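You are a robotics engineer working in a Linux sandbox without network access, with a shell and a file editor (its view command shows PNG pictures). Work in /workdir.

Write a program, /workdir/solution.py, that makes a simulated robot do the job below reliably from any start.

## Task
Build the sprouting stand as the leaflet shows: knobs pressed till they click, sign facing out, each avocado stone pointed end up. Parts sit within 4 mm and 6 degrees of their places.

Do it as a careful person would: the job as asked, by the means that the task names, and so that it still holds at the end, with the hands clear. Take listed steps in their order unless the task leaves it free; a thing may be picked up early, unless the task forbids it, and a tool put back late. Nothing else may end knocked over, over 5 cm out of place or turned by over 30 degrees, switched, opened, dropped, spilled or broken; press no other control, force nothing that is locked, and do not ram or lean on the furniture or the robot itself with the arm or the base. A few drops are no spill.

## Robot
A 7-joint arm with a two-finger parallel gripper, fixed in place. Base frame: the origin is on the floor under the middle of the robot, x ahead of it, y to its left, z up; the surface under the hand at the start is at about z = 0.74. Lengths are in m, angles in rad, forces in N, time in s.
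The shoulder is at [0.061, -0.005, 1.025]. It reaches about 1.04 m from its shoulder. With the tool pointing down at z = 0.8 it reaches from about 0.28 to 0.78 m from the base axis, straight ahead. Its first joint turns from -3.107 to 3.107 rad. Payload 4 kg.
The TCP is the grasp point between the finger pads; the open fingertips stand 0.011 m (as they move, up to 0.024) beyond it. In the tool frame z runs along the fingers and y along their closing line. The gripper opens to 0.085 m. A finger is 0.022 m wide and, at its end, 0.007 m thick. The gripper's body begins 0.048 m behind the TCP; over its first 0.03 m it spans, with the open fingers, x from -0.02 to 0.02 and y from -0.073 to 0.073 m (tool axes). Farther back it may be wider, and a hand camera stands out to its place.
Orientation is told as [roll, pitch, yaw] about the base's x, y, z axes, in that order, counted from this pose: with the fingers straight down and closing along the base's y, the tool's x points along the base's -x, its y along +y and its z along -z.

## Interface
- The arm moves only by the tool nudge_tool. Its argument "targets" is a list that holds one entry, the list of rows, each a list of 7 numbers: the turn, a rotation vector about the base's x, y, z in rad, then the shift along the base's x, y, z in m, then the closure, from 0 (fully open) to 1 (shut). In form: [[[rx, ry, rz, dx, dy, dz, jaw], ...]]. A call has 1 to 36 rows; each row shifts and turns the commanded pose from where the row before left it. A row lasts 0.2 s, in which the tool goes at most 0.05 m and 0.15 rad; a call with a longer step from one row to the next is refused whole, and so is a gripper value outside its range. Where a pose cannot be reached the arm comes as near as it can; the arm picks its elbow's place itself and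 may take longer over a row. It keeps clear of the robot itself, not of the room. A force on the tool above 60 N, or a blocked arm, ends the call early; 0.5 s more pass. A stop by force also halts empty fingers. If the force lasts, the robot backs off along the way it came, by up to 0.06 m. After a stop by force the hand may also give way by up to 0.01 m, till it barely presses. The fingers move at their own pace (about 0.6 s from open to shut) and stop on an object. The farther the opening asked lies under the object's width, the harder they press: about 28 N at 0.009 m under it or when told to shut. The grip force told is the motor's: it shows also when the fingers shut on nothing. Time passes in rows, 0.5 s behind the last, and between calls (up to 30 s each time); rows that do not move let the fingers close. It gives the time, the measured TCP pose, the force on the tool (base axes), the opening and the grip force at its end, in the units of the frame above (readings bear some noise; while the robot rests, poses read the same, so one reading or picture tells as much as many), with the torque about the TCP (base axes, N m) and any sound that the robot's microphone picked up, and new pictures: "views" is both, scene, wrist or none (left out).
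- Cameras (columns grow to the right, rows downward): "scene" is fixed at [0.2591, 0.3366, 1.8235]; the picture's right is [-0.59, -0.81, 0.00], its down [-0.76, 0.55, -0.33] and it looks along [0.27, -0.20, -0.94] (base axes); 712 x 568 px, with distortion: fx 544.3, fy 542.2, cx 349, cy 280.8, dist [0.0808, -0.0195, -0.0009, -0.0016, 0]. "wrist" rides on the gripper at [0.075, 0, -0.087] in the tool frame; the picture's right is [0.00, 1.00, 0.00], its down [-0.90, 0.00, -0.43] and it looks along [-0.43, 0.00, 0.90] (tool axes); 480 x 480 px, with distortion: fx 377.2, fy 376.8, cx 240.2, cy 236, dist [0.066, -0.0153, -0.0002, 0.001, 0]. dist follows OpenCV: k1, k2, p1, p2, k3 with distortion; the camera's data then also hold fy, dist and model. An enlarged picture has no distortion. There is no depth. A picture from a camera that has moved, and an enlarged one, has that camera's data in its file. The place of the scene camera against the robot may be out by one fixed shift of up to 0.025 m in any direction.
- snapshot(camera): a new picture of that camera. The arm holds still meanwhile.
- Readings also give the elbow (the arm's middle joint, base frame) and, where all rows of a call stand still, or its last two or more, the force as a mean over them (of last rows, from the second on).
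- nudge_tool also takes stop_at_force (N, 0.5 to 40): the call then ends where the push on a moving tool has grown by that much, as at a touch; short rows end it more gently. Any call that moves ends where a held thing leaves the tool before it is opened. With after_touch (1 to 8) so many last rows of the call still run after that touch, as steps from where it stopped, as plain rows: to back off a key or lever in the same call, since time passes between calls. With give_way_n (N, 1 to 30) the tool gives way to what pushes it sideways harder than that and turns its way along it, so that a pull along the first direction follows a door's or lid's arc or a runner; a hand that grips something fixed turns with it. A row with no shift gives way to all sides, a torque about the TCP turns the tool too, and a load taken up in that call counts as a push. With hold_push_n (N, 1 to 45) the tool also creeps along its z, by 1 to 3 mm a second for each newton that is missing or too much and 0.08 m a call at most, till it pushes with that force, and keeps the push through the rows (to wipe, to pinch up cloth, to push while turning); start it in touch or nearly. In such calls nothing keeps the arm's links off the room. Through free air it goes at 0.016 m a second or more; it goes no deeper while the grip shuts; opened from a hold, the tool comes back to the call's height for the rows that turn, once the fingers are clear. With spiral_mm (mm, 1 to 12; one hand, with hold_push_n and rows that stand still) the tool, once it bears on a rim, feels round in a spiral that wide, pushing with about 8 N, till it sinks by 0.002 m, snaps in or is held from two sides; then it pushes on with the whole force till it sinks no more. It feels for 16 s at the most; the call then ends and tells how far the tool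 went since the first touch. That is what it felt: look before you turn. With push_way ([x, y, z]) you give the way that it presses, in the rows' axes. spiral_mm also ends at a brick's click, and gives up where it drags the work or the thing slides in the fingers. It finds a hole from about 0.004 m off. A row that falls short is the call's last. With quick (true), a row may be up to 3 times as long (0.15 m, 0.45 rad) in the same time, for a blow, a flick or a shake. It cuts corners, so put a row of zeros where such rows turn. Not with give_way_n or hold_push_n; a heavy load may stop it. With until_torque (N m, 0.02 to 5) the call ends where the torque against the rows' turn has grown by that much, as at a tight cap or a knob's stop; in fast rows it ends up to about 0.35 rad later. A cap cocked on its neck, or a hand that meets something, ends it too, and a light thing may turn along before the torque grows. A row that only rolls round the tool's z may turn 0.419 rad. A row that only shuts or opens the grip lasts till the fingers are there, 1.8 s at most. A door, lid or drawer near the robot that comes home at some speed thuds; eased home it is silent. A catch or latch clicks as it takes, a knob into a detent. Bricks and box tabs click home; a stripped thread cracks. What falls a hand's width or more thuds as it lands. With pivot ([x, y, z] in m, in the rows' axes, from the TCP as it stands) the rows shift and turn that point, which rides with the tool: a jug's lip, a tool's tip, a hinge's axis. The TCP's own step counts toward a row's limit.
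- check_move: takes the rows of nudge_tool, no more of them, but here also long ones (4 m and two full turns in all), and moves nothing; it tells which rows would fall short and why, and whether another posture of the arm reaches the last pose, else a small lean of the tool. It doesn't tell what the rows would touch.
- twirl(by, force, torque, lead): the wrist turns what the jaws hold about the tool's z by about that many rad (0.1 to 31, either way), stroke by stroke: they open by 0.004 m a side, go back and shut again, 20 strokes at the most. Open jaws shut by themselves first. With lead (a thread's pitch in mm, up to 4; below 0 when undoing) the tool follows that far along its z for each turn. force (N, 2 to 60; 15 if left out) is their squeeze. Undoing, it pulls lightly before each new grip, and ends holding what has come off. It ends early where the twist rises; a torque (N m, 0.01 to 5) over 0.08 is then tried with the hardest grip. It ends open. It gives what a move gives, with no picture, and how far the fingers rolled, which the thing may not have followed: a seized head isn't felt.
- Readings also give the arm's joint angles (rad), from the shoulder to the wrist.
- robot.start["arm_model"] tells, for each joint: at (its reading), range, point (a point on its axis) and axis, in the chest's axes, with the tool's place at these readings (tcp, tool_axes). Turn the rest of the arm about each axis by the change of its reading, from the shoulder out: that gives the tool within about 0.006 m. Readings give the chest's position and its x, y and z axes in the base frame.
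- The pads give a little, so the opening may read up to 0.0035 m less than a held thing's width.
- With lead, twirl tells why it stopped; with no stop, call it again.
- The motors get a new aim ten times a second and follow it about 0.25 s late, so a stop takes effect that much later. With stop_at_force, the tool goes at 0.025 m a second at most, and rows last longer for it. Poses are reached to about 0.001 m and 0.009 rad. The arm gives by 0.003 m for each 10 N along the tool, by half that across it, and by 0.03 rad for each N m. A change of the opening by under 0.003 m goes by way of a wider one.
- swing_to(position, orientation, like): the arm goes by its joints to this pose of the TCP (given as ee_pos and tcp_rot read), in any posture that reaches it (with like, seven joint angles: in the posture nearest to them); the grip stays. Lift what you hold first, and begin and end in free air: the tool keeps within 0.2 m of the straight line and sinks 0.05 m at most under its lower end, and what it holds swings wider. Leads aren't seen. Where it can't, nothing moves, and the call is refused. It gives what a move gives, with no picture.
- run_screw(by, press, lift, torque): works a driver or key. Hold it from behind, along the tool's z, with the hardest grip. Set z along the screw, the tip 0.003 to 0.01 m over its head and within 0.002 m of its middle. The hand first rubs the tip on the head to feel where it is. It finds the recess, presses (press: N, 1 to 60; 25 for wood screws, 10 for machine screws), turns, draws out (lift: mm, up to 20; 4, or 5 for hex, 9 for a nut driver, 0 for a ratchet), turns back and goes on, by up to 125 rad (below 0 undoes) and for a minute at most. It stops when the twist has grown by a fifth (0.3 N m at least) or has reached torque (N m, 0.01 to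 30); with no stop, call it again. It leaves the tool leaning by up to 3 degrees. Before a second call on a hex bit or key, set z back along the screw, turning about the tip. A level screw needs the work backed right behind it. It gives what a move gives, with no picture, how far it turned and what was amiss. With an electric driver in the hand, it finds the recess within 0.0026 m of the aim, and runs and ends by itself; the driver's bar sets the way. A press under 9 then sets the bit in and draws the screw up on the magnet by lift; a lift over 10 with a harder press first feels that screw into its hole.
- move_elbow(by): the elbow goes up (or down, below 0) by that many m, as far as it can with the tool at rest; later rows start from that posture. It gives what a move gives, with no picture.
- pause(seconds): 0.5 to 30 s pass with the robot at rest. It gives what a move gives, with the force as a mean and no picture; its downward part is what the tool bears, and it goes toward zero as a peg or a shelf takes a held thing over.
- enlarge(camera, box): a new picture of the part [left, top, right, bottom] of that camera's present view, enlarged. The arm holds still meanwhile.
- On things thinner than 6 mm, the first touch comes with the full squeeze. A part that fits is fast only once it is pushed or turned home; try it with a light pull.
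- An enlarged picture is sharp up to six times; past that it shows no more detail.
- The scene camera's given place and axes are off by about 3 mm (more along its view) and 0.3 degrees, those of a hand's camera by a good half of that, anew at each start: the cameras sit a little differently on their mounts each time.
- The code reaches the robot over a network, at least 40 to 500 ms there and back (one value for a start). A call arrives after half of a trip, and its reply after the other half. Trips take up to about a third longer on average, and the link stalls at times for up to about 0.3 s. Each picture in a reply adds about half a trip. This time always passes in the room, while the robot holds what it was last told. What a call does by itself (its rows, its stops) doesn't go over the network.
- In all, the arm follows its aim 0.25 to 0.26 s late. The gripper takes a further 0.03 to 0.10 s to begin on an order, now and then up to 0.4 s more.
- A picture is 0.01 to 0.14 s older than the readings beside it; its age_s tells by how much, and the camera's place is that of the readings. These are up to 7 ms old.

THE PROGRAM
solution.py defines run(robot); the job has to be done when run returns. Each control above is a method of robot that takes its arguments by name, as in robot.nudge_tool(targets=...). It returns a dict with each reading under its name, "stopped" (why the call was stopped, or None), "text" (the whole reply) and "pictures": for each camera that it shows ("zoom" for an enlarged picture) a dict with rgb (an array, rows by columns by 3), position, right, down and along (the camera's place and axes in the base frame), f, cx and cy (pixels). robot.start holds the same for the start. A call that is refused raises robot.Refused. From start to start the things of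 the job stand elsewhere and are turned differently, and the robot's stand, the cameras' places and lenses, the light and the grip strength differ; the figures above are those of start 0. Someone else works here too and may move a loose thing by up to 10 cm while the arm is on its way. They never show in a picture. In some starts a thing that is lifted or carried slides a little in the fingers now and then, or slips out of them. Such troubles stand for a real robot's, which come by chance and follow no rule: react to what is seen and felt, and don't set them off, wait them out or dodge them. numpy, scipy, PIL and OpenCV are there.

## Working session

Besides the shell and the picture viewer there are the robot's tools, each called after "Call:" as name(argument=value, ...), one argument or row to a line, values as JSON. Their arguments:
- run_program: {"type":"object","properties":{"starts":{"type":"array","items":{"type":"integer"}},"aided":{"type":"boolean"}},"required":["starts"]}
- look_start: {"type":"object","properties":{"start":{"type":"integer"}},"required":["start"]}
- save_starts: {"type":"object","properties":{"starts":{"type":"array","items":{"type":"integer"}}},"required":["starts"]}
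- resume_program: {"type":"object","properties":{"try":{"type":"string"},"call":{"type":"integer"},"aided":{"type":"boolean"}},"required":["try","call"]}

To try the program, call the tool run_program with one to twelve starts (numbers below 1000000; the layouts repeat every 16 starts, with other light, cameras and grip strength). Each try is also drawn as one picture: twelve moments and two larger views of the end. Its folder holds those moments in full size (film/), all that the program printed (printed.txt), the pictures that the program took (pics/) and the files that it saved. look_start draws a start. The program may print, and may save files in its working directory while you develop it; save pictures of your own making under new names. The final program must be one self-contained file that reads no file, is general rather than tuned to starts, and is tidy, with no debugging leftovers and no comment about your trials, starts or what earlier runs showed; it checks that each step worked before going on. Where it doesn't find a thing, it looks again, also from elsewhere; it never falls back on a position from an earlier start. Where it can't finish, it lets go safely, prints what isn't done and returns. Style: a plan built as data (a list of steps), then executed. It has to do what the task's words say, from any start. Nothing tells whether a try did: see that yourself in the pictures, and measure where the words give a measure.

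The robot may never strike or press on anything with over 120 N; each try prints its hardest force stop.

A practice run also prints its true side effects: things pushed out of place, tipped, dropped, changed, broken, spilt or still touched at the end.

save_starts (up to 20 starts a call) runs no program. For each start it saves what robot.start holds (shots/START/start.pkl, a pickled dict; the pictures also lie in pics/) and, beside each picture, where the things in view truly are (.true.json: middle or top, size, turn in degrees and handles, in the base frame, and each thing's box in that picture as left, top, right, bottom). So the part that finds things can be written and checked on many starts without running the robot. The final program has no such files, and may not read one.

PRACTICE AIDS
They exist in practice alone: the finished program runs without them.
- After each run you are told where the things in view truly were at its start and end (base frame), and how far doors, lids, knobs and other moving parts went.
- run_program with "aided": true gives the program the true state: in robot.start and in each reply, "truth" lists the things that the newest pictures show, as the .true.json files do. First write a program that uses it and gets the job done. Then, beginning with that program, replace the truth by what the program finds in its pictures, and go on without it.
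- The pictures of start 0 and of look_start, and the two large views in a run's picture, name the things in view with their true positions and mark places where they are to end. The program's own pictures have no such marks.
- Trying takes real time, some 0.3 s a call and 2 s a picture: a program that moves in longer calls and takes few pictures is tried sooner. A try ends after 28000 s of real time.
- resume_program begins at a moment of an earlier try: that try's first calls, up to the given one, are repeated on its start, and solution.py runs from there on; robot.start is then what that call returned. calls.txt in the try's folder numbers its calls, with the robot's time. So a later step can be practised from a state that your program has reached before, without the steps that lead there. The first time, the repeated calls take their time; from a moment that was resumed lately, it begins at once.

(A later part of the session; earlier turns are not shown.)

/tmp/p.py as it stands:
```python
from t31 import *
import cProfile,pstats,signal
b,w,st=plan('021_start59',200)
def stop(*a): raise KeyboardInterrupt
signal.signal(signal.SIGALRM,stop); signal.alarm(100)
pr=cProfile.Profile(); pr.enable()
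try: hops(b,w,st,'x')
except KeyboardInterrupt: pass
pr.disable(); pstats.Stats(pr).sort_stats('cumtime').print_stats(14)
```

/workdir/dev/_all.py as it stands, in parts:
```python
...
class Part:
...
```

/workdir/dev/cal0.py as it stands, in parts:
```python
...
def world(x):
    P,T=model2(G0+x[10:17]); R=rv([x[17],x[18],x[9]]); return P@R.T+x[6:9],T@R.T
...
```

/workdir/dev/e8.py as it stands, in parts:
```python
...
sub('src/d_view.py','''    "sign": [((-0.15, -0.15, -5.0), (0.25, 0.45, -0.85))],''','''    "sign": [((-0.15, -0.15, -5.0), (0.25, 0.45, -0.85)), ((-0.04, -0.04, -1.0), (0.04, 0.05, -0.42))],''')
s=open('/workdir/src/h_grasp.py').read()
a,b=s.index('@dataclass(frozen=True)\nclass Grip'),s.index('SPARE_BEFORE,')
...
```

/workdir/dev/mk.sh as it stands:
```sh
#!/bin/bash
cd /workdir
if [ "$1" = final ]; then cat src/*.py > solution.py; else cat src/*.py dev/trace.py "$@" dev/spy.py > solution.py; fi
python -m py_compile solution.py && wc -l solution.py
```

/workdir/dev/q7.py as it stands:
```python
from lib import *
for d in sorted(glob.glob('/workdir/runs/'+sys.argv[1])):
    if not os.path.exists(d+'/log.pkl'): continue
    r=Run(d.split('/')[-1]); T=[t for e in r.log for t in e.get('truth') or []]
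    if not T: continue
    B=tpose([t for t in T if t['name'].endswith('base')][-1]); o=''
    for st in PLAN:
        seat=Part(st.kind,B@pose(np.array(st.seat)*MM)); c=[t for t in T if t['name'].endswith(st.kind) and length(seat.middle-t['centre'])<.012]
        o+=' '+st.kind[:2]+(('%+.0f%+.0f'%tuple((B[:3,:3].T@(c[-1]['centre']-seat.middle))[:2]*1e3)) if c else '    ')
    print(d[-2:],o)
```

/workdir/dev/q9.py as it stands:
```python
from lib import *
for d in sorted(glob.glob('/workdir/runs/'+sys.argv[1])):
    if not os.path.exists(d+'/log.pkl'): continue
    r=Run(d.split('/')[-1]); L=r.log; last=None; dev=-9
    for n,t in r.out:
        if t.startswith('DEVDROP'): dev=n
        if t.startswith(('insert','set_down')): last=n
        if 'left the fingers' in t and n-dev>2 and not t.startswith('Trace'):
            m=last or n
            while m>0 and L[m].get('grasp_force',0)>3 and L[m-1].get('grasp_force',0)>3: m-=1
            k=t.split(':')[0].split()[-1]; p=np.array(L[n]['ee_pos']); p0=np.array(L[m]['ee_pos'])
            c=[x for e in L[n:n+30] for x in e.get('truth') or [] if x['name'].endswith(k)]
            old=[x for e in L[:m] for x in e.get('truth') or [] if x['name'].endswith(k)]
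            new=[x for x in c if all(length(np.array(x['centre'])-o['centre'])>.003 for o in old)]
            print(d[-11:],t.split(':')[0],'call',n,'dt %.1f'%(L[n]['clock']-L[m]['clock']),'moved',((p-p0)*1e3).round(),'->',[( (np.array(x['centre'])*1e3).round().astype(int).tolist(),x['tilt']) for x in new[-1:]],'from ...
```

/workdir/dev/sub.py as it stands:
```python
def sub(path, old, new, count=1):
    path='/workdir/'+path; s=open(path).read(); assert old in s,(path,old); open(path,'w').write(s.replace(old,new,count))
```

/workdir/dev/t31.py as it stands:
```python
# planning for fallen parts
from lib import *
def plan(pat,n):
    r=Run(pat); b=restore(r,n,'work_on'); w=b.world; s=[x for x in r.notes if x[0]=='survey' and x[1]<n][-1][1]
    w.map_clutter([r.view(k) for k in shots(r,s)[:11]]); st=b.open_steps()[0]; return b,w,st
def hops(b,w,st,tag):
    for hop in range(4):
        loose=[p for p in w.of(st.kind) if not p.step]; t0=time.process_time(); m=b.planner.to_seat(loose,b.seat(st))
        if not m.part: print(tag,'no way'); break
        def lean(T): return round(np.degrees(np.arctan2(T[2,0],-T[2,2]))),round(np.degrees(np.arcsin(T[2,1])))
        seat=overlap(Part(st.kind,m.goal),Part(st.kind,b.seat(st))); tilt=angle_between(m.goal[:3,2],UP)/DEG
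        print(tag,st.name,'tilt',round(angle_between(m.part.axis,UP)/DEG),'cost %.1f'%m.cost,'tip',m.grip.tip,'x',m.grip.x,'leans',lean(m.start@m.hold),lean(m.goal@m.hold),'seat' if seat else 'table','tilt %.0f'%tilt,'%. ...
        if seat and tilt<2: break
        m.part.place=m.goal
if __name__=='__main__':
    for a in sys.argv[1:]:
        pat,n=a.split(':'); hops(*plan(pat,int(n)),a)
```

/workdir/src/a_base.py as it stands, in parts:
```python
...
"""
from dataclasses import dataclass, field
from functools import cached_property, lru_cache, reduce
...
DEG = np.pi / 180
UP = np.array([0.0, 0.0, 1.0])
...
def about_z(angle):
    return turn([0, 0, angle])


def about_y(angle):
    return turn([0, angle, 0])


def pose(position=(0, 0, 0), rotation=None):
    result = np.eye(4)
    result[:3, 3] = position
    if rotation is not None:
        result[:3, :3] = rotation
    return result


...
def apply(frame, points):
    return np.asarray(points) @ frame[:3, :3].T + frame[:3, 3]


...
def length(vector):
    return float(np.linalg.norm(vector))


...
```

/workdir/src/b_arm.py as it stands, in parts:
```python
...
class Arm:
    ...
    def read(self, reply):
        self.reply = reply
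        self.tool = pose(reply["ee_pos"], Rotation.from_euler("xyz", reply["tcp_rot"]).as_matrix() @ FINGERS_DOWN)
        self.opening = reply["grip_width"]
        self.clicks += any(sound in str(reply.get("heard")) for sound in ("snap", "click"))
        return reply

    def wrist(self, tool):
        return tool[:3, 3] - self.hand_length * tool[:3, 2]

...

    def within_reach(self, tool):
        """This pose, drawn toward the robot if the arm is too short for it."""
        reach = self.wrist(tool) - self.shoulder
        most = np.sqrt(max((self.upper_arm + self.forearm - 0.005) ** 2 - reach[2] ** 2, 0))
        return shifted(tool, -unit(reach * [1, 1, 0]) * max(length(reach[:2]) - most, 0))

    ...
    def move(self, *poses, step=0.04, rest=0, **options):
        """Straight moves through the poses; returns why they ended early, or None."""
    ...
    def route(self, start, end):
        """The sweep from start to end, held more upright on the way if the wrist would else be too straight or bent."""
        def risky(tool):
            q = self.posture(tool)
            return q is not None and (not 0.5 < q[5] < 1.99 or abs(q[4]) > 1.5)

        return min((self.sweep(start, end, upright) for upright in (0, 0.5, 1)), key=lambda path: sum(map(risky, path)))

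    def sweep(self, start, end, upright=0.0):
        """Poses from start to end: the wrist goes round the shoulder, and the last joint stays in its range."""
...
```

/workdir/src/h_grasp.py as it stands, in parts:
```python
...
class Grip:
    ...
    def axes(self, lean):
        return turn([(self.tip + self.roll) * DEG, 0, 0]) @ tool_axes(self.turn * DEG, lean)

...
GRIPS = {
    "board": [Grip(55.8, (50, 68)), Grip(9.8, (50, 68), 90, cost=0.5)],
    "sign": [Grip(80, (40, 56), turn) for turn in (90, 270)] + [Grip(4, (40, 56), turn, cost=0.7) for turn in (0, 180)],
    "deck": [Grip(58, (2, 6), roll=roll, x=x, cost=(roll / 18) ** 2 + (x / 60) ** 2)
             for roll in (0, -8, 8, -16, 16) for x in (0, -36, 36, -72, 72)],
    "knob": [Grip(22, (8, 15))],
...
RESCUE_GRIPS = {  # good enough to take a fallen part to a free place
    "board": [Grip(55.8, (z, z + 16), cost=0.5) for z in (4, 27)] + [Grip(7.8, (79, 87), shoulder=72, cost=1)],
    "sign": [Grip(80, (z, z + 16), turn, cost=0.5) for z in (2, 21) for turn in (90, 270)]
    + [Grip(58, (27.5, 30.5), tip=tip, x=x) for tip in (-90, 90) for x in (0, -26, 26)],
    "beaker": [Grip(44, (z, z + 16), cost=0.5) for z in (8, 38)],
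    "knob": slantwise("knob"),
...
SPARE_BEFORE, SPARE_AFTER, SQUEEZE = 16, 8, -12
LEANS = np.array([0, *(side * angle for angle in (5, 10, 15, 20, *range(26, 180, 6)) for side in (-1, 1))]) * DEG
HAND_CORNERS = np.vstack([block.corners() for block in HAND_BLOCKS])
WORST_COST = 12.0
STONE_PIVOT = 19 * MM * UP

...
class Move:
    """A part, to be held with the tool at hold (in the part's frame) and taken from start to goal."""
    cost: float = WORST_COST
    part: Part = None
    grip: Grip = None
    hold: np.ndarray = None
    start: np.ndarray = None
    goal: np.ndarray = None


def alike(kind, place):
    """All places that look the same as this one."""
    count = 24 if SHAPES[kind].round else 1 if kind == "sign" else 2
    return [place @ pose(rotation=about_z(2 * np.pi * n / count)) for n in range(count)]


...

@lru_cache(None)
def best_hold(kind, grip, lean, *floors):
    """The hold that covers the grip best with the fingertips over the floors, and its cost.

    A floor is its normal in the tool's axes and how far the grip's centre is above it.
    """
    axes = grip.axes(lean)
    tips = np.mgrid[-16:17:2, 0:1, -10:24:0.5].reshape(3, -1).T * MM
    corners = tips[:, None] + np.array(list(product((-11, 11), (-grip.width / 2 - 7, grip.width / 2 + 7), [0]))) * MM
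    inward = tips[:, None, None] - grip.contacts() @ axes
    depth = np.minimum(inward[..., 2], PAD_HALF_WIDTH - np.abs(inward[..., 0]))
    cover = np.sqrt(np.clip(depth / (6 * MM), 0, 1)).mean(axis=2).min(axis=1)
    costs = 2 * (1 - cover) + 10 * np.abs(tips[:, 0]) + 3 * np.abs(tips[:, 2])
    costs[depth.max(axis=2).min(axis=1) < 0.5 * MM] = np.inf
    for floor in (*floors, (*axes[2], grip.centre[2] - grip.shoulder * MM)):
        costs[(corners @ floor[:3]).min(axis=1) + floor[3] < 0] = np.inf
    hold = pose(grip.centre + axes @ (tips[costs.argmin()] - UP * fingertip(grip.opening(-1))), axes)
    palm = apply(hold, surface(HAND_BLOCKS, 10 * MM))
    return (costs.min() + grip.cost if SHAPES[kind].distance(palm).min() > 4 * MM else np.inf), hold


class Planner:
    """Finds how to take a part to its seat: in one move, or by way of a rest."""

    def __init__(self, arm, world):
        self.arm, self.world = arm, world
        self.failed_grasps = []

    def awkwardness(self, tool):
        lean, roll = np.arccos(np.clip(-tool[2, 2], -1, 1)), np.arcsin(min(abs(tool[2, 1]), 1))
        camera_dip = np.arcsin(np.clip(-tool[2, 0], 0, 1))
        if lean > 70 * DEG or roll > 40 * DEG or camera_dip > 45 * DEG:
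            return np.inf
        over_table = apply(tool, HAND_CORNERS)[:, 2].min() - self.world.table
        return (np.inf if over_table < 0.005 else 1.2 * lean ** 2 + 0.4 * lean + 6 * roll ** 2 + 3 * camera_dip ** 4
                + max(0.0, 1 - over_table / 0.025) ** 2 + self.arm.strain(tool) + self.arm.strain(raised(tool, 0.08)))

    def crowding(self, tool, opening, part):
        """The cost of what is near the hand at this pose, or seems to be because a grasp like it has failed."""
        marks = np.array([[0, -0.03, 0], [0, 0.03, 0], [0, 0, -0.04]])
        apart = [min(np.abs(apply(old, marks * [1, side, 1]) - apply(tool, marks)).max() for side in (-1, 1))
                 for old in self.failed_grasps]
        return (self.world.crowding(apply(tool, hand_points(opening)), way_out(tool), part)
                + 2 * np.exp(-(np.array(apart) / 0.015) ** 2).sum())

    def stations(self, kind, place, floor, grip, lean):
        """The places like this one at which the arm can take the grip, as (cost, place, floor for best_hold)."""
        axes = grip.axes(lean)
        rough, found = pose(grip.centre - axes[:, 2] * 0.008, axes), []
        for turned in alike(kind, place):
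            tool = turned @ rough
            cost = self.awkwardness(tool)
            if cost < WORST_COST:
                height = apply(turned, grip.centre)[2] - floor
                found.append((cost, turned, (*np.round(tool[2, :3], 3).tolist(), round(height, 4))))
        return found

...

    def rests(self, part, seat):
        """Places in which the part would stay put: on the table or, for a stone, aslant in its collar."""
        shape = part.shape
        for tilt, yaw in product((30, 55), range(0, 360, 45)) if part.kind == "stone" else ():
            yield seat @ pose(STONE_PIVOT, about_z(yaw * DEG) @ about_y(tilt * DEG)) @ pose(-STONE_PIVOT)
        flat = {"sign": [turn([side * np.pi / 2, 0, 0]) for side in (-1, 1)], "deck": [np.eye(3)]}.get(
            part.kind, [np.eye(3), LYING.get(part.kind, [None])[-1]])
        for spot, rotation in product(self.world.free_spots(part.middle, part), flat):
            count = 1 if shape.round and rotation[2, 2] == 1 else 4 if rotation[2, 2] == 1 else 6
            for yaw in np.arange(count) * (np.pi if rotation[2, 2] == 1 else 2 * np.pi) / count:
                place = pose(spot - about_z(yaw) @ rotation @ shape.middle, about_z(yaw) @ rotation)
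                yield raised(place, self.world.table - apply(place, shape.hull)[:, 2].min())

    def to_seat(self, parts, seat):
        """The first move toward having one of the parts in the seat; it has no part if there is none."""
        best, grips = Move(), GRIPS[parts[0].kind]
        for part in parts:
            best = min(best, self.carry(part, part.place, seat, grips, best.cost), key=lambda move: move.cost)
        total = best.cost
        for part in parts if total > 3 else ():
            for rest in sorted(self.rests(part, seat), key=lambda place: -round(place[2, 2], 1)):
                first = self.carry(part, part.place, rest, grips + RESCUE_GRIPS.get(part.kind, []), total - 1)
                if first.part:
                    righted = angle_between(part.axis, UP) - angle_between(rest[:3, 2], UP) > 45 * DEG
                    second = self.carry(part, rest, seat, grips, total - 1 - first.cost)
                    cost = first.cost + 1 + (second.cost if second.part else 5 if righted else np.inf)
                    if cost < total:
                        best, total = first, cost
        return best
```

```bash
cd /workdir/dev && export OMP_NUM_THREADS=1 OPENBLAS_NUM_THREADS=1 && cp /tmp/p.py prof.py; timeout 300 python -u prof.py | cut -c1-130 | tail -22
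```

```text
         29768975 function calls (29624999 primitive calls) in 100.000 seconds

   Ordered by: cumulative time
   List reduced from 203 to 14 due to restriction <14>

   ncalls  tottime  percall  cumtime  percall filename:lineno(function)
       15    0.304    0.020  198.456   13.230 /workdir/dev/_all.py:1193(carry)
        1    0.000    0.000  100.000  100.000 /workdir/dev/_all.py:1229(to_seat)
    16639    1.263    0.000   67.003    0.004 /workdir/dev/_all.py:1181(stations)
   399326    3.354    0.000   37.442    0.000 /workdir/dev/_all.py:1164(awkwardness)
881786/881785    1.286    0.000   33.287    0.000 /workdir/dev/_all.py:33(turn)
   881785   30.569    0.000   30.569    0.000 {Rodrigues}
   130865    1.187    0.000   27.106    0.000 /workdir/dev/_all.py:159(strain)
   692262    0.580    0.000   26.331    0.000 /workdir/dev/_all.py:41(about_z)
   130865    4.931    0.000   23.710    0.000 /workdir/dev/_all.py:146(posture)
     9061    2.855    0.000   22.785    0.003 /workdir/dev/_all.py:1136(best_hold)
    16639    2.462    0.000   22.114    0.001 /workdir/dev/_all.py:1125(alike)
203009/101831    0.195    0.000   14.271    0.000 {built-in method builtins.any}
    87252    0.155    0.000   14.158    0.000 /workdir/dev/_all.py:1204(<genexpr>)
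     3382    0.047    0.000   10.951    0.003 /workdir/dev/_all.py:1173(crowding)
```

```bash
cd /workdir/dev && export OMP_NUM_THREADS=1 OPENBLAS_NUM_THREADS=1 && cat t11.py && (timeout 500 python -u t11.py > /tmp/t11_old.txt; tail -5 /tmp/t11_old.txt | cut -c1-300); grep -n "posture\|\.strain(\|awkwardness(" ../src/*.py
```

```text
from lib import *
from multiprocessing import Pool
class FakeRobot:
    def __init__(s,start): s.start=start
SEATS=[('board',(.12,.008,.012)),('board',(-.12,.008,.012)),('sign',(0,-.0414,.012)),('deck',(0,.008,.082)),('knob',(.12,.008,.09)),('knob',(-.12,.008,.09))]+[(k,(x,.008,z)) for k,z in(('beaker',.03),('collar',.114),('stone',.118)) for x in(0,.072,-.072)]
def job(p):
    cv2.setNumThreads(1)
    r=calibrated(p); w=true_world(r); a=Arm(FakeRobot(r.log[0])); P=Planner(a,w); o=p[-2:]+' '; t0=time.time()
    for k,s in SEATS:
        seat=w.base.place@pose(s)
        for _ in range(3):
            try: m=P.to_seat([q for q in w.of(k) if not q.step],seat); d=m.part and overlap(Part(k,m.goal),Part(k,seat))
            except Trouble: o+=f' {k[:3]}:NONE'; break
            lean=np.arctan2(-m.hold[2,0],-m.hold[2,2])/DEG
            tip=apply(m.hold,[0,0,fingertip(m.grip.opening(-1))])
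            o+=f" {k[:3]}{'' if d else '*'}:{m.cost:.1f}/{lean:.0f}"+(f"w{m.grip.width:.0f}" if k in('board','sign') else f"r{m.grip.roll}x{m.grip.x}" if k=='deck' else '')
            m.part.place=m.goal
            if d: m.part.step=1; break
    return o+' %.0fs'%(time.time()-t0)
with Pool(2) as P:
    for o in P.imap(job,RUNS): print(o)
22  boa:0.2/5w56 boa:0.1/-5w56 sig:0.1/-0w80 dec:1.3/-0r-8x0 kno:0.5/-0 kno:0.6/-0 bea:0.0/-0 bea:0.3/10 bea:0.6/10 col:0.0/-0 col:0.0/-0 col:0.2/5 sto:1.5/-0 sto:1.6/-0 sto:2.2/-10 16s
23  boa:0.4/-15w56 boa:0.8/-20w56 sig:0.2/-5w80 dec:3.7/5r-8x0 kno:0.6/5 kno:0.8/5 bea:0.0/-0 bea:0.0/-0 bea:0.8/-20 col:0.0/-0 col:0.0/-0 col:0.1/-0 sto:1.6/-0 sto:1.8/-0 sto:3.0/-32 150s
24  boa:0.4/-15w56 boa:0.9/-26w56 sig:0.1/-5w80 dec:5.3/-0r16x72 kno:0.5/-0 kno:1.1/-0 bea:0.0/-0 bea:0.0/-0 bea:0.0/-0 col:0.1/-0 col:0.1/5 col:0.1/5 sto:1.5/-0 sto:1.8/-0 sto:2.7/-26 26s
25  boa:0.3/-10w56 boa:1.0/20w56 sig:0.1/-0w80 dec:1.5/-0r0x36 kno:0.5/-0 kno:1.8/5 bea:0.1/-0 bea:0.2/5 bea:0.3/5 col:0.0/-0 col:0.1/-0 col:1.2/-26 sto:1.5/-0 sto:1.6/-0 sto:2.4/-20 14s
26  boa:0.3/-10w56 boa:0.5/-15w56 sig:0.0/-0w80 dec:0.1/-0r0x0 kno:0.5/-0 kno:0.7/5 bea:0.0/-0 bea:0.0/-0 bea:0.4/10 col:0.0/-0 col:0.1/5 col:0.8/-20 sto:1.5/-0 sto:1.8/-0 sto:2.7/-26 14s
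../src/b_arm.py:41:    def posture(self, tool):
../src/b_arm.py:56:        q = self.posture(tool)
../src/b_arm.py:113:            q = self.posture(self.tool)
../src/b_arm.py:134:        """Goes to the goal by the joints, into the elbow-up posture; returns whether the arm found a way."""
../src/b_arm.py:138:                                          like=self.posture(goal).tolist()))
../src/b_arm.py:147:            q = self.posture(tool)
../src/h_grasp.py:119:    def awkwardness(self, tool):
../src/h_grasp.py:126:                + max(0.0, 1 - over_table / 0.025) ** 2 + self.arm.strain(tool) + self.arm.strain(raised(tool, 0.08)))
../src/h_grasp.py:142:            cost = self.awkwardness(tool)
../src/j_eyes.py:86:                if np.isfinite(self.arm.strain(tool)) and self.world.headroom(tool, body, skyline) > 0:
../src/j_eyes.py:89:                    cost = self.arm.strain(tool) + 8 * away - 3 * seen.mean() - 2 * facing
../src/k_build.py:216:        tool = min(tools, key=lambda tool: self.planner.awkwardness(tool) + self.planner.crowding(tool, 0, knob))
```

```bash
cd /workdir/dev && export OMP_NUM_THREADS=1 OPENBLAS_NUM_THREADS=1 && cp -r ../src ../src_021 && cat > ed.py <<'EOF'
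from sub import sub
import re
s=open('/workdir/src/b_arm.py').read()
a=s.index('    def wrist(self'); b=s.index('    def within_reach')
s=s[:a]+'''    def wrist(self, tools):
        return tools[..., :3, 3] - self.hand_length * tools[..., :3, 2]

    def posture(self, tools):
        """The seven joint angles for a pose, or an array of poses, with the elbow straight up; NaN out of reach."""
        reach = self.wrist(tools) - self.shoulder
        a, b, d = self.upper_arm, self.forearm, np.linalg.norm(reach, axis=-1)
        bend = (d * d - a * a - b * b) / (2 * a * b)
        q1, q4 = np.arctan2(reach[..., 1], reach[..., 0]), np.arccos(np.where(np.abs(bend) < 1, bend, np.nan))
        q2 = np.arccos(reach[..., 2] / d) - np.arctan2(b * np.sin(q4), a + b * np.cos(q4))
        c1, s1, c, s = np.cos(q1), np.sin(q1), np.cos(q2 + q4), np.sin(q2 + q4)
        forearm = np.array([[c1 * c, s1 * c, -s], [-s1, c1, 0 * s], [c1 * s, s1 * s, c]])
        m = np.einsum("ij...,...jk->ik...", forearm, tools[..., :3, :3])
        return np.array([q1, q2, 0 * q1, q4, -np.arctan2(m[1, 2], m[0, 2]),
                         np.arccos(np.clip(m[2, 2], -1, 1)), np.arctan2(m[2, 1], m[2, 0])])

    def strain(self, tools):
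        """0 for an easy pose, growing toward the joints' ends and the straight wrist, infinite beyond."""
        q = self.posture(tools)
        room = np.array([(q[3] - 0.25) / 0.3, (2.47 - q[3]) / 0.25, (q[5] - 0.2) / 0.4, (1.99 - q[5]) / 0.2,
                         (1.9 - abs(q[4])) / 0.8, (2.85 - abs(q[6])) / 0.8])
        return np.where((room >= 0).all(axis=0), np.sum(np.clip(1 - room, 0, 1) ** 2, axis=0), np.inf)

'''+s[b:]
open('/workdir/src/b_arm.py','w').write(s)
sub('src/b_arm.py','''            q = self.posture(self.tool)
            if q is not None:
                elbow = self.shoulder + about_z(q[0]) @ about_y(q[1]) @ UP * self.upper_arm
                if length(elbow - self.reply["elbow"]) > 0.1:
                    self.read(self.robot.move_elbow(by=0.3))
''','''            q1, q2 = self.posture(self.tool)[:2]
            elbow = self.shoulder + self.upper_arm * np.r_[np.cos(q1) * np.sin(q2), np.sin(q1) * np.sin(q2), np.cos(q2)]
            if length(elbow - self.reply["elbow"]) > 0.1:
                self.read(self.robot.move_elbow(by=0.3))
''')
sub('src/b_arm.py','''        def risky(tool):
            q = self.posture(tool)
            return q is not None and (not 0.5 < q[5] < 1.99 or abs(q[4]) > 1.5)

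        return min((self.sweep(start, end, upright) for upright in (0, 0.5, 1)), key=lambda path: sum(map(risky, path)))
''','''        def risk(path):
            q = self.posture(np.array(path))
            return np.sum((q[5] < 0.5) | (q[5] > 1.99) | (abs(q[4]) > 1.5))

        return min((self.sweep(start, end, upright) for upright in (0, 0.5, 1)), key=risk)
''')
s=open('/workdir/src/h_grasp.py').read()
a=s.index('class Planner:'); b=s.index('    def crowding(self, tool')
s=s[:a]+'''@lru_cache(None)
def rough_holds(*grips):
    """For each grip and lean, about where the tool is in the part's frame."""
    return np.array([[pose(grip.centre - 0.008 * axes[:, 2], axes) for axes in map(grip.axes, LEANS)] for grip in grips])


class Station:
    """A place of a part, and the cost of each way to hold it there. A way indexes grips, leans and places alike.

    At first the costs reckon with the arm alone; the hold and the room round the hand are added when they matter.
    """

    def __init__(self, planner, part, place, grips, spare):
        self.planner, self.part, self.grips, self.spare = planner, part, grips, spare
        self.places = np.array(alike(part.kind, place))
        self.level = planner.world.floor(Part(part.kind, place), part)
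        tools = self.places @ rough_holds(*grips)[:, :, None]
        self.ups, self.strains = tools[..., 2, :3].round(3), planner.awkwardness(tools)
        self.costs = self.strains + np.array([grip.cost / 2 for grip in grips])[:, None, None]
        self.refined = np.zeros(self.costs.shape, bool)

    def floor(self, way):
        return (*self.ups[way], round(apply(self.places[way[2]], self.grips[way[0]].centre)[2] - self.level, 4))

    def cost(self, way, hold):
        opening = self.grips[way[0]].opening(self.spare)
        return self.strains[way] + self.planner.crowding(self.places[way[2]] @ hold, opening, self.part)

    def refine(self, way):
        """Works out this station's share of the cost in full; returns whether that was still to do."""
        if self.refined[way]:
            return False
        extra, hold = best_hold(self.part.kind, self.grips[way[0]], LEANS[way[1]], self.floor(way))
        self.costs[way] = extra / 2 + self.cost(way, hold) if extra < np.inf else np.inf
        self.refined[way] = True
        return True

    def carry_to(self, goal, bound):
        """The cheapest single move from here to the other station, if there is one below the bound."""
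        best, shared = Move(bound), min(len(self.grips), len(goal.grips))
        least = self.costs[:shared].min(axis=2) + goal.costs[:shared].min(axis=2)
        while least.min() < best.cost:
            index = np.unravel_index(least.argmin(), least.shape)
            pick, put = ((*index, station.costs[index].argmin()) for station in (self, goal))
            if self.refine(pick) or goal.refine(put):
                least[index] = self.costs[index].min() + goal.costs[index].min()
                continue
            least[index], grip = np.inf, self.grips[index[0]]
            cost, hold = best_hold(self.part.kind, grip, LEANS[index[1]], self.floor(pick), goal.floor(put))
            cost += self.cost(pick, hold) + goal.cost(put, hold)
            if cost < best.cost:
                best = Move(cost, self.part, grip, hold, self.places[pick[2]], goal.places[put[2]])
        return best

    def way_to(self, goal, rests, moves, bound):
        """The first of at most so many moves to the other station by way of rests, with the cost of them all."""
        best = self.carry_to(goal, bound)
        for rest in rests() if moves > 1 and best.cost > 3 else ():
            first = self.carry_to(rest, best.cost - REGRASP_COST)
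            if first.part:
                later = rest.way_to(goal, rests, moves - 1, best.cost - REGRASP_COST - first.cost)
                if later.part:
                    best = replace(first, cost=first.cost + REGRASP_COST + later.cost)
        return best


class Planner:
    """Finds how to take a part to its seat: in one move, or by way of rests."""

    def __init__(self, arm, world):
        self.arm, self.world = arm, world
        self.failed_grasps = []

    def awkwardness(self, tools):
        """The cost of having the arm at a pose, or at each of an array of poses."""
        dip, roll, lean = (np.clip(-tools[..., 2, axis], -1, 1) for axis in range(3))
        dip, roll, lean = np.arcsin(np.maximum(dip, 0)), np.arcsin(np.abs(roll)), np.arccos(lean)
        over_table = (tools[..., 2, :3] @ HAND_CORNERS.T).min(axis=-1) + tools[..., 2, 3] - self.world.table
        cost = (1.2 * lean ** 2 + 0.4 * lean + 6 * roll ** 2 + 3 * dip ** 4 + np.maximum(0, 1 - over_table / 0.025) ** 2
                + self.arm.strain(tools) + self.arm.strain(pose(0.08 * UP) @ tools))
        return np.where((lean < 70 * DEG) & (roll < 40 * DEG) & (dip < 45 * DEG) & (over_table > 0.005), cost, np.inf)

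'''+s[b:]
a=s.index('    def stations(self'); b=s.index('    def rests(self')
s=s[:a]+s[b:]
a=s.index('    def to_seat(self')
s=s[:a]+'''    def stations(self, part, seat):
        """Where the part is, where it is to go, and a function that gives the rests that it may stop at."""
        grips = GRIPS[part.kind] + RESCUE_GRIPS.get(part.kind, [])

        @lru_cache(None)
        def rests():
            return [Station(self, part, place, GRIPS[part.kind] if length((place - seat)[:3, 3]) < 0.03 else grips,
                            SPARE_BEFORE) for place in self.rests(part, seat)]

        return (Station(self, part, part.place, grips, SPARE_BEFORE),
                Station(self, part, seat, GRIPS[part.kind], SPARE_AFTER), rests)

    def to_seat(self, parts, seat):
        """The first move toward having one of the parts in the seat; it has no part if there is none."""
        best, stations = Move(), [self.stations(part, seat) for part in parts]
        for moves, bound in ((1, 12), (2, 12), (3, 20)):
            if not best.part or moves == 2:
                best = best if best.part else Move(bound)
                for start, goal, rests in stations:
                    best = min(best, start.way_to(goal, rests, moves, best.cost), key=lambda move: move.cost)
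        return best
'''
open('/workdir/src/h_grasp.py','w').write(s)
sub('src/h_grasp.py','WORST_COST = 12.0\n','REGRASP_COST = 1.0\n')
sub('src/h_grasp.py','cost: float = WORST_COST','cost: float = np.inf')
sub('src/a_base.py','from dataclasses import dataclass, field','from dataclasses import dataclass, replace')
EOF
python ed.py; grep -n "field" ../src/*.py; timeout 550 python -u t31.py 021_start58:413 021_start58:483 021_start58:549 021_start59:200
```

```text
021_start58:413 right stone tilt 117 cost 9.9 tip 0.0 x 0.0 leans (28, 6) (30, 0) table tilt 116 11s
021_start58:413 right stone tilt 116 cost 7.7 tip 0.0 x 0.0 leans (-24, 0) (37, 0) seat tilt 55 3s
021_start58:413 right stone tilt 55 cost 3.6 tip 0.0 x 0.0 leans (-11, 0) (44, 0) seat tilt 0 3s
021_start58:483 right stone tilt 118 cost 7.8 tip 0.0 x 0.0 leans (32, -5) (-31, 0) seat tilt 55 3s
021_start58:483 right stone tilt 55 cost 3.6 tip 0.0 x 0.0 leans (-11, 0) (44, 0) seat tilt 0 3s
021_start58:549 right stone tilt 120 cost 7.9 tip 0.0 x 0.0 leans (-28, 0) (37, 0) seat tilt 55 3s
021_start58:549 right stone tilt 55 cost 3.6 tip 0.0 x 0.0 leans (-11, 0) (44, 0) seat tilt 0 3s
021_start59:200 right knob tilt 121 cost 7.9 tip 60 x -5 leans (19, -3) (-24, 16) table tilt 88 14s
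021_start59:200 right knob tilt 88 cost 3.6 tip 0.0 x 0.0 leans (-26, 0) (62, 0) seat tilt 0 1s
```

```bash
cd /workdir/dev && export OMP_NUM_THREADS=1 OPENBLAS_NUM_THREADS=1 && cat > ed.py <<'EOF'
from sub import sub
s=open('/workdir/src/h_grasp.py').read()
a=s.index('        best, stations = Move(), [')
s=s[:a]+'''        best, stations = Move(2 * WORST_COST), [self.stations(part, seat) for part in parts]
        for moves, (start, goal, rests) in product((1, 2, 3), stations):
            if moves < 3 or not best.part:
                best = min(best, start.way_to(goal, rests, moves, best.cost), key=lambda move: move.cost)
        return best
'''
open('/workdir/src/h_grasp.py','w').write(s)
sub('src/h_grasp.py','REGRASP_COST = 1.0\n','WORST_COST, REGRASP_COST = 12.0, 1.0\n')
sub('src/h_grasp.py','    cost: float = np.inf\n','    cost: float\n')
sub('src/h_grasp.py','while least.min() < best.cost:','while least.min() < min(best.cost, WORST_COST):')
sub('src/h_grasp.py','            if cost < best.cost:\n','            if cost < min(best.cost, WORST_COST):\n')
EOF
python ed.py; timeout 500 python -u t11.py > /tmp/t11_new.txt; paste -d'\n' /tmp/t11_old.txt /tmp/t11_new.txt | cut -c1-260 | sed 's/w56//g; s/-0/0/g'
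```

```text
16  boa:0.4/-10 boa:0.9/20 sig:0.2/0w80 dec:1.6/0r8x0 kno:0.5/0 kno:0.9/15 bea:0.0/0 bea:0.0/0 bea:0.2/5 col:0.0/0 col:0.1/5 col:0.2/-5 sto:1.5/0 sto:1.6/0 sto:2.3/-10 15s
16  boa:0.4/-10 boa:0.9/20 sig:0.2/0w80 dec:1.6/0r8x0 kno:0.5/0 kno:0.9/15 bea:0.0/0 bea:0.0/0 bea:0.2/5 col:0.0/0 col:0.1/5 col:0.2/-5 sto:1.5/0 sto:1.6/0 sto:2.3/-10 7s
17  boa:0.7/10 boa:0.6/0w10 sig:0.0/0w80 dec:0.7/0r0x0 kno:0.5/0 kno:0.6/5 bea:0.0/0 bea:0.0/0 bea:0.1/0 col:0.0/0 col:0.1/-5 col:1.2/-26 sto:1.5/0 sto:2.4/-15 sto:3.2/0 194s
17  boa:0.7/10 boa:0.6/0w10 sig:0.0/0w80 dec:0.7/0r0x0 kno:0.5/0 kno:0.6/5 bea:0.0/0 bea:0.0/0 bea:0.1/0 col:0.0/0 col:0.1/-5 col:1.2/-26 sto:1.5/0 sto:2.4/-15 sto:3.2/0 9s
18  boa:1.5/-10w10 boa:0.8/-10w10 sig:1.0/-10w4 dec:0.7/0r8x0 kno:0.5/0 kno:0.5/0 bea:0.0/0 bea:0.1/0 bea:1.0/20 col:0.0/0 col:0.0/0 col:0.1/0 sto:1.5/0 sto:1.8/0 sto:3.0/-32 139s
18  boa:1.5/-10w10 boa:0.8/-10w10 sig:1.0/-10w4 dec:0.7/0r8x0 kno:0.5/0 kno:0.5/0 bea:0.0/0 bea:0.1/0 bea:1.0/20 col:0.0/0 col:0.0/0 col:0.1/0 sto:1.5/0 sto:1.8/0 sto:3.0/-32 8s
19  boa:0.4/10 boa:0.8/-20 sig:0.0/0w80 dec:1.9/5r-8x-36 kno:0.6/5 kno:0.9/15 bea:0.0/0 bea:0.2/-5 bea:0.8/-20 col:0.0/0 col:0.3/5 col:0.4/10 sto:1.5/0 sto:1.9/-5 sto:2.7/-26 14s
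19  boa:0.4/10 boa:0.8/-20 sig:0.0/0w80 dec:1.9/5r-8x-36 kno:0.6/5 kno:0.9/15 bea:0.0/0 bea:0.2/-5 bea:0.8/-20 col:0.0/0 col:0.3/5 col:0.4/10 sto:1.5/0 sto:1.9/-5 sto:2.7/-26 5s
20  boa:0.3/-10 boa:0.6/-15 sig:0.1/0w80 dec:2.7/0r-8x0 kno:0.5/0 kno:0.9/15 bea:0.0/0 bea:0.0/0 bea:0.4/10 col:0.0/0 col:0.0/0 col:1.3/-32 sto:1.5/0 sto:1.8/-5 sto:2.8/0 16s
20  boa:0.3/-10 boa:0.6/-15 sig:0.1/0w80 dec:2.7/0r-8x0 kno:0.5/0 kno:0.9/15 bea:0.0/0 bea:0.0/0 bea:0.4/10 col:0.0/0 col:0.0/0 col:1.3/-32 sto:1.5/0 sto:1.8/-5 sto:2.8/0 7s
21  boa:1.2/26 boa:0.9/-15w10 sig:0.6/15w80 dec:2.7/5r-8x0 kno:0.6/5 kno:0.7/5 bea:0.0/0 bea:0.0/0 bea:0.1/0 col:0.0/0 col:0.0/0 col:0.0/0 sto:1.7/0 sto:2.0/0 sto:2.4/-20 16s
21  boa:1.2/26 boa:0.9/-15w10 sig:0.6/15w80 dec:2.7/5r-8x0 kno:0.6/0 kno:0.7/5 bea:0.0/0 bea:0.0/0 bea:0.1/0 col:0.0/0 col:0.0/0 col:0.0/0 sto:1.7/0 sto:2.2/0 sto:2.4/-20 7s
22  boa:0.2/5 boa:0.1/-5 sig:0.1/0w80 dec:1.3/0r-8x0 kno:0.5/0 kno:0.6/0 bea:0.0/0 bea:0.3/10 bea:0.6/10 col:0.0/0 col:0.0/0 col:0.2/5 sto:1.5/0 sto:1.6/0 sto:2.2/-10 16s
22  boa:0.2/5 boa:0.1/-5 sig:0.1/0w80 dec:1.3/0r-8x0 kno:0.5/0 kno:0.6/0 bea:0.0/0 bea:0.3/10 bea:0.6/10 col:0.0/0 col:0.0/0 col:0.2/5 sto:1.5/0 sto:1.6/0 sto:2.2/-10 8s
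23  boa:0.4/-15 boa:0.8/-20 sig:0.2/-5w80 dec:3.7/5r-8x0 kno:0.6/5 kno:0.8/5 bea:0.0/0 bea:0.0/0 bea:0.8/-20 col:0.0/0 col:0.0/0 col:0.1/0 sto:1.6/0 sto:1.8/0 sto:3.0/-32 150s
23  boa:0.4/-15 boa:0.8/-20 sig:0.2/-5w80 dec:3.7/5r-8x0 kno:0.6/5 kno:0.8/5 bea:0.0/0 bea:0.0/0 bea:0.8/-20 col:0.0/0 col:0.0/0 col:0.1/0 sto:1.6/0 sto:1.8/0 sto:3.0/-32 8s
24  boa:0.4/-15 boa:0.9/-26 sig:0.1/-5w80 dec:5.3/0r16x72 kno:0.5/0 kno:1.1/0 bea:0.0/0 bea:0.0/0 bea:0.0/0 col:0.1/0 col:0.1/5 col:0.1/5 sto:1.5/0 sto:1.8/0 sto:2.7/-26 26s
24  boa:0.4/-15 boa:0.9/-26 sig:0.1/-5w80 dec:5.3/0r16x72 kno:0.5/0 kno:1.1/0 bea:0.0/0 bea:0.0/0 bea:0.0/0 col:0.1/0 col:0.1/5 col:0.1/5 sto:1.5/0 sto:1.8/0 sto:2.7/-26 7s
25  boa:0.3/-10 boa:1.0/20 sig:0.1/0w80 dec:1.5/0r0x36 kno:0.5/0 kno:1.8/5 bea:0.1/0 bea:0.2/5 bea:0.3/5 col:0.0/0 col:0.1/0 col:1.2/-26 sto:1.5/0 sto:1.6/0 sto:2.4/-20 14s
25  boa:0.3/-10 boa:1.0/20 sig:0.1/0w80 dec:1.5/0r0x36 kno:0.5/0 kno:1.8/5 bea:0.1/0 bea:0.2/5 bea:0.3/5 col:0.0/0 col:0.1/0 col:1.2/-26 sto:1.5/0 sto:1.6/0 sto:2.4/-20 6s
26  boa:0.3/-10 boa:0.5/-15 sig:0.0/0w80 dec:0.1/0r0x0 kno:0.5/0 kno:0.7/5 bea:0.0/0 bea:0.0/0 bea:0.4/10 col:0.0/0 col:0.1/5 col:0.8/-20 sto:1.5/0 sto:1.8/0 sto:2.7/-26 14s
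26  boa:0.3/-10 boa:0.5/-15 sig:0.0/0w80 dec:0.1/0r0x0 kno:0.5/0 kno:0.7/5 bea:0.0/0 bea:0.0/0 bea:0.4/10 col:0.0/0 col:0.1/5 col:0.8/-20 sto:1.5/0 sto:1.8/0 sto:2.7/-26 6s

27  boa:0.2/-5 boa:0.6/-15 sig:0.0/0w80 dec:1.2/5r8x0 kno:0.6/5 kno:0.7/5 bea:0.0/0 bea:0.0/0 bea:1.1/-26 col:0.0/0 col:0.1/0 col:0.1/0 sto:1.5/0 sto:2.7/-26 sto:4.7/-5 9s
```

```bash
cd /workdir && dev/mk.sh
```

```text
1984 solution.py
```

Call:
run_program(
  starts=[57,58,59,61],
  aided=true,
)

```text
start 57: the program ran to its end; ended at 1108 s after 567 calls; force stops 0; side effects: none; picture: runs/022_start57/film.png
truly, at the start (base frame, m): slotted oak base middle [0.435, 0.129, 0.755], turned -8.0 degrees; end board middle [0.6, 0.487, 0.79], turned 5.0 degrees; end board middle [0.65, 0.492, 0.79], turned 5.0 degrees; chalk sign middle [0.549, 0.482, 0.774], turned -85.0 degrees; holed deck middle [0.706, 0.176, 0.757], turned -84.0 degrees; clear beaker middle [0.318, -0.081, 0.786], turned 179.0 degrees; sprouting collar middle [0.682, -0.079, 0.75], turned 12.0 degrees; avocado stone middle [0.331, 0.362, 0.763], turned 60.0 degrees; clear beaker middle [0.673, -0.166, 0.786], turned 57.0 degrees; sprouting collar middle [0.477, -0.029, 0.75], turned -115.0 degrees; avocado stone middle [0.541, 0.311, 0.767], turned -121.0 degrees; clear beaker middle [0.377, -0.009, 0.786], turned -168.0 degrees; sprouting collar middle [0.875, -0.115, 0.75], turned 115.0 degrees; avocado stone middle [0.725, 0.451, 0.763], turned -82.0 degrees; wooden knob middle [0.607, -0.073, 0.75], turned -37.0 degrees; wooden knob middle [0.375, -0.065, 0.75], turned 0.0 degrees
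truly, at the end (base frame, m): slotted oak base middle [0.435, 0.129, 0.755], turned -8.0 degrees; end board middle [0.317, 0.154, 0.797], turned 172.0 degrees; end board middle [0.554, 0.119, 0.797], turned -8.0 degrees; chalk sign middle [0.429, 0.088, 0.781], turned -9.0 degrees; holed deck middle [0.436, 0.136, 0.826], turned -8.0 degrees; clear beaker middle [0.508, 0.126, 0.816], turned 140.0 degrees; sprouting collar middle [0.436, 0.137, 0.864], turned 110.0 degrees; avocado stone middle [0.436, 0.137, 0.881], turned 172.0 degrees; clear beaker middle [0.436, 0.136, 0.816], turned -115.0 degrees; sprouting collar middle [0.365, 0.146, 0.864], turned -47.0 degrees; avocado stone middle [0.365, 0.147, 0.881], turned -69.0 degrees; clear beaker middle [0.364, 0.146, 0.816], turned -115.0 degrees; sprouting collar middle [0.508, 0.127, 0.864], turned 47.0 degrees; avocado stone middle [0.508, 0.127, 0.881], turned -45.0 degrees; wooden knob middle [0.554, 0.119, 0.841], turned -146.0 degrees; wooden knob middle [0.317, 0.154, 0.841], turned 23.0 degrees
The stand is built.

start 58: the program ran to its end; ended at 801 s after 426 calls; force stops 0; side effects: none; picture: runs/022_start58/film.png
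truly, at the start (base frame, m): slotted oak base middle [0.541, 0.239, 0.755], turned -90.0 degrees; end board middle [0.469, 0.579, 0.79], turned -3.0 degrees; end board middle [0.519, 0.576, 0.79], turned -3.0 degrees; chalk sign middle [0.417, 0.582, 0.774], turned -93.0 degrees; holed deck middle [0.674, 0.236, 0.758], turned 90.0 degrees; clear beaker middle [0.723, 0.037, 0.786], turned 55.0 degrees; sprouting collar middle [0.835, -0.052, 0.75], turned 112.0 degrees; avocado stone middle [0.388, 0.42, 0.763], turned 159.0 degrees; clear beaker middle [0.591, -0.096, 0.786], turned -32.0 degrees; sprouting collar middle [0.404, 0.171, 0.75], turned -71.0 degrees; avocado stone middle [0.57, 0.43, 0.767], turned -90.0 degrees; clear beaker middle [0.569, 0.0, 0.786], turned -31.0 degrees; sprouting collar middle [0.701, -0.075, 0.75], turned 72.0 degrees; avocado stone middle [0.723, 0.491, 0.763], turned 160.0 degrees; wooden knob middle [0.445, 0.311, 0.75], turned 87.0 degrees; wooden knob middle [0.398, -0.013, 0.75], turned -127.0 degrees
truly, at the end (base frame, m): slotted oak base middle [0.541, 0.239, 0.755], turned -90.0 degrees; end board middle [0.549, 0.359, 0.797], turned 90.0 degrees; end board middle [0.55, 0.119, 0.797], turned 90.0 degrees; chalk sign middle [0.5, 0.239, 0.781], turned -90.0 degrees; holed deck middle [0.55, 0.239, 0.826], turned 90.0 degrees; clear beaker middle [0.55, 0.167, 0.816], turned -140.0 degrees; sprouting collar middle [0.55, 0.168, 0.864], turned -22.0 degrees; avocado stone middle [0.549, 0.239, 0.881], turned -20.0 degrees; clear beaker middle [0.55, 0.311, 0.816], turned 58.0 degrees; sprouting collar middle [0.55, 0.312, 0.864], turned -13.0 degrees; avocado stone middle [0.55, 0.312, 0.881], turned 15.0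 degrees; clear beaker middle [0.55, 0.239, 0.816], turned 89.0 degrees; sprouting collar middle [0.549, 0.239, 0.864], turned -75.0 degrees; avocado stone middle [0.55, 0.168, 0.881], turned -138.0 degrees; wooden knob middle [0.549, 0.359, 0.841], turned 162.0 degrees; wooden knob middle [0.55, 0.119, 0.841], turned 129.0 degrees
The stand is built.

start 59: the program ran to its end; ended at 1314 s after 645 calls; force stops 0; side effects: none; picture: runs/022_start59/film.png
truly, at the start (base frame, m): slotted oak base middle [0.429, 0.197, 0.755], turned -16.0 degrees; end board middle [0.47, 0.581, 0.79], turned 23.0 degrees; end board middle [0.516, 0.601, 0.79], turned 23.0 degrees; chalk sign middle [0.422, 0.56, 0.774], turned -67.0 degrees; holed deck middle [0.68, 0.241, 0.758], turned -85.0 degrees; clear beaker middle [0.874, -0.087, 0.786], turned 74.0 degrees; sprouting collar middle [0.481, -0.042, 0.75], turned -98.0 degrees; avocado stone middle [0.341, 0.389, 0.763], turned 57.0 degrees; clear beaker middle [0.635, 0.036, 0.786], turned -81.0 degrees; sprouting collar middle [0.606, -0.101, 0.75], turned -58.0 degrees; avocado stone middle [0.6, 0.421, 0.767], turned -92.0 degrees; clear beaker middle [0.57, 0.04, 0.786], turned 87.0 degrees; sprouting collar middle [0.716, -0.04, 0.75], turned -57.0 degrees; avocado stone middle [0.698, 0.548, 0.763], turned -47.0 degrees; wooden knob middle [0.404, 0.009, 0.75], turned -174.0 degrees; wooden knob middle [0.452, 0.043, 0.75], turned 156.0 degrees
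truly, at the end (base frame, m): slotted oak base middle [0.429, 0.197, 0.755], turned -16.0 degrees; end board middle [0.315, 0.237, 0.797], turned -16.0 degrees; end board middle [0.546, 0.172, 0.797], turned -16.0 degrees; chalk sign middle [0.418, 0.157, 0.781], turned -16.0 degrees; holed deck middle [0.43, 0.205, 0.826], turned 164.0 degrees; clear beaker middle [0.498, 0.186, 0.816], turned 63.0 degrees; sprouting collar middle [0.499, 0.185, 0.864], turned -39.0 degrees; avocado stone middle [0.429, 0.205, 0.881], turned 71.0 degrees; clear beaker middle [0.36, 0.224, 0.816], turned -37.0 degrees; sprouting collar middle [0.361, 0.224, 0.864], turned -179.0 degrees; avocado stone middle [0.361, 0.224, 0.881], turned -138.0 degrees; clear beaker middle [0.429, 0.206, 0.816], turned 56.0 degrees; sprouting collar middle [0.429, 0.205, 0.864], turned -35.0 degrees; avocado stone middle [0.499, 0.185, 0.881], turned -138.0 degrees; wooden knob middle [0.546, 0.172, 0.841], turned -70.0 degrees; wooden knob middle [0.315, 0.237, 0.841], turned -115.0 degrees
The stand is built.

start 61: the program ran to its end; ended at 837 s after 408 calls; force stops 0; side effects: none; picture: runs/022_start61/film.png
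truly, at the start (base frame, m): slotted oak base middle [0.48, 0.119, 0.755], turned -33.0 degrees; end board middle [0.56, 0.486, 0.79], turned -22.0 degrees; end board middle [0.606, 0.467, 0.79], turned -22.0 degrees; chalk sign middle [0.512, 0.505, 0.774], turned -112.0 degrees; holed deck middle [0.7, 0.12, 0.758], turned -90.0 degrees; clear beaker middle [0.38, -0.147, 0.786], turned -75.0 degrees; sprouting collar middle [0.552, -0.061, 0.75], turned -84.0 degrees; avocado stone middle [0.434, 0.357, 0.767], turned -86.0 degrees; clear beaker middle [0.636, -0.076, 0.786], turned 68.0 degrees; sprouting collar middle [0.682, -0.206, 0.75], turned 126.0 degrees; avocado stone middle [0.499, 0.362, 0.767], turned -86.0 degrees; clear beaker middle [0.716, -0.107, 0.786], turned -90.0 degrees; sprouting collar middle [0.775, -0.195, 0.75], turned 36.0 degrees; avocado stone middle [0.665, 0.304, 0.763], turned 152.0 degrees; wooden knob middle [0.477, -0.155, 0.75], turned 108.0 degrees; wooden knob middle [0.603, -0.146, 0.75], turned 35.0 degrees
truly, at the end (base frame, m): slotted oak base middle [0.48, 0.119, 0.755], turned -33.0 degrees; end board middle [0.384, 0.191, 0.797], turned 147.0 degrees; end board middle [0.586, 0.06, 0.797], turned -33.0 degrees; chalk sign middle [0.459, 0.084, 0.781], turned -33.0 degrees; holed deck middle [0.485, 0.126, 0.826], turned 147.0 degrees; clear beaker middle [0.425, 0.165, 0.816], turned -18.0 degrees; sprouting collar middle [0.426, 0.164, 0.864], turned -11.0 degrees; avocado stone middle [0.486, 0.126, 0.881], turned -59.0 degrees; clear beaker middle [0.485, 0.126, 0.816], turned 95.0 degrees; sprouting collar middle [0.486, 0.126, 0.864], turned 93.0 degrees; avocado stone middle [0.546, 0.087, 0.881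], turned -133.0 degrees; clear beaker middle [0.545, 0.087, 0.816], turned -79.0 degrees; sprouting collar middle [0.546, 0.087, 0.864], turned 48.0 degrees; avocado stone middle [0.426, 0.164, 0.881], turned -106.0 degrees; wooden knob middle [0.586, 0.06, 0.841], turned -75.0 degrees; wooden knob middle [0.384, 0.191, 0.841], turned -118.0 degrees
The stand is built.
```

```bash
cd /workdir/dev && export OMP_NUM_THREADS=1 OPENBLAS_NUM_THREADS=1 && for s in 57 58 59 61; do echo == $s; grep -E "^\[[0-9]+\] ([a-z ]+: |Giving|Traceback|set_down|press|survey)|inspect stone" ../runs/022_start$s/out.txt | cut -c1-150; done; timeout 200 python -u q7.py '022*' | cut -c1-250; timeout 100 python -u q9.py '022*'
```

```text
== 57
[201] press knob(320.0,152.9,840.0 y-97.9 t0.4)
[209] left knob: the knob is not in its seat
[211] survey [board(316.3,152.4,796.8 y-7.8 t0.0) board(316.3,152.4,805.8 y-7.8 t0.0) board(316.3,152.4,814.8 y-7.8 t0.0)..]
[280] set_down [579.9 -38.8 750.6]
[463]   inspect stone(436.4,136.4,880.8 y-128.2 t0.3) middle stone -> None stone(436.3,136.7,881.1 y-128.2 t1.0) 0.7s
[472] left stone: the part left the fingers
[474] survey [board(315.5,153.5,796.8 y-8.1 t0.0) board(315.5,153.5,805.8 y-8.1 t0.0) board(315.5,153.5,814.8 y-8.1 t0.0)..]
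[535]   inspect stone(364.9,146.3,880.8 y-158.1 t0.2) left stone -> None stone(364.6,146.6,881.8 y-158.1 t2.6) 0.7s
[558]   inspect stone(507.9,127.3,880.9 y-113.3 t0.3) right stone -> None stone(507.8,126.9,880.9 y-113.3 t1.0) 0.7s
== 58
[251] middle collar: the collar is not in its seat
[253] survey [board(550.5,357.6,796.5 y-90.1 t0.0) board(550.5,357.6,805.5 y-90.1 t0.0) board(550.5,357.6,814.5 y-90.1 t0.0)..]
[357]   inspect stone(549.8,238.8,880.5 y-60.0 t0.2) middle stone -> None stone(549.1,239.0,881.2 y-60.0 t2.3) 0.7s
[384]   inspect stone(550.1,311.9,880.5 y-135.1 t0.2) left stone -> None stone(549.4,312.1,881.3 y-135.1 t0.8) 0.8s
[415]   inspect stone(550.2,167.7,880.5 y-89.8 t0.1) right stone -> None stone(549.5,168.2,881.4 y-89.8 t0.8) 0.8s
== 59
[227] right beaker: the part left the fingers
[229] survey [board(315.0,237.4,796.9 y-15.7 t0.0) board(315.0,237.4,805.9 y-15.7 t0.0) board(315.0,237.4,814.9 y-15.7 t0.0)..]
[312] right beaker: it does not go in
[312] set_down [ 936.5 -155.7  766.2]
[326] survey [board(314.7,236.7,796.9 y-15.6 t0.0) board(314.7,236.7,805.9 y-15.6 t0.0) board(314.7,236.7,814.9 y-15.6 t0.0)..]
[398] right beaker: the beaker is not in its seat
[400] survey [board(315.0,237.1,796.9 y-15.7 t0.0) board(315.0,237.1,805.9 y-15.7 t0.0) board(315.0,237.1,814.9 y-15.7 t0.0)..]
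[444] set_down [573.  270.2 761.7]
[580]   inspect stone(429.3,205.6,880.9 y134.1 t0.1) middle stone -> None stone(429.2,205.2,881.7 y134.1 t0.8) 0.7s
[606]   inspect stone(360.9,223.7,880.9 y119.5 t0.1) left stone -> None stone(361.1,223.7,882.0 y119.5 t0.1) 0.8s
[635]   inspect stone(498.2,184.5,880.9 y134.3 t0.2) right stone -> None stone(498.3,184.5,881.6 y134.3 t2.1) 0.8s
== 61
[157] left knob: the knob is not in its seat
[159] survey [board(382.5,191.8,797.1 y-33.0 t0.0) board(382.5,191.8,806.1 y-33.0 t0.0) board(382.5,191.8,815.1 y-33.0 t0.0)..]
[193] press knob(384.0,190.7,839.6 y-33.0 t0.5)
[348]   inspect stone(485.5,126.7,881.1 y146.6 t0.3) middle stone -> None stone(485.8,126.0,881.3 y146.6 t1.1) 0.8s
[375]   inspect stone(425.9,164.3,881.1 y-168.1 t0.1) left stone -> None stone(425.8,164.0,881.5 y-168.1 t0.5) 0.6s
[398]   inspect stone(547.2,86.2,881.1 y131.6 t0.2) right stone -> None stone(545.8,86.6,881.3 y131.6 t1.6) 0.7s
57  bo-0+0 bo-1-1 si-0-0 de+0-1 kn-0+0 kn-1-1 be+0-1 be-1-1 be+1-1 co-0+0 co+0-1 co+1+0 st-0+0 st+0+0 st+1+0
58  bo+0+0 bo+0+1 si+0+0 de+0+1 kn+0+0 kn+0+1 be+0+1 be+0+1 be-0+1 co+0+0 co-1+1 co-1+1 st+0+0 st-1+1 st-1+1
59  bo-1-1 bo-1+0 si+0-0 de-1-0 kn-1-1 kn-1+0 be-2+1 be-2-1 be-3+0 co-2-0 co-1-1 co-1-0 st-2-0 st-1-1 st-1-0
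61  bo+0+0 bo+1+0 si+1+1 de+0+1 kn+0+0 kn+1+0 be+0+1 be+1+1 be-0+1 co+1+1 co+2+0 co+1+1 st+1+1 st+2+0 st+1+1
022_start57 left stone call 472 dt 42.5 moved [209. -52.  30.] -> [([436, 137, 881], 1)] from [332. 363. 781.]
022_start59 right beaker call 227 dt 6.2 moved [-106.  149.  317.] -> [([891, -145, 762], 90)] from [870. -86. 828.]
```

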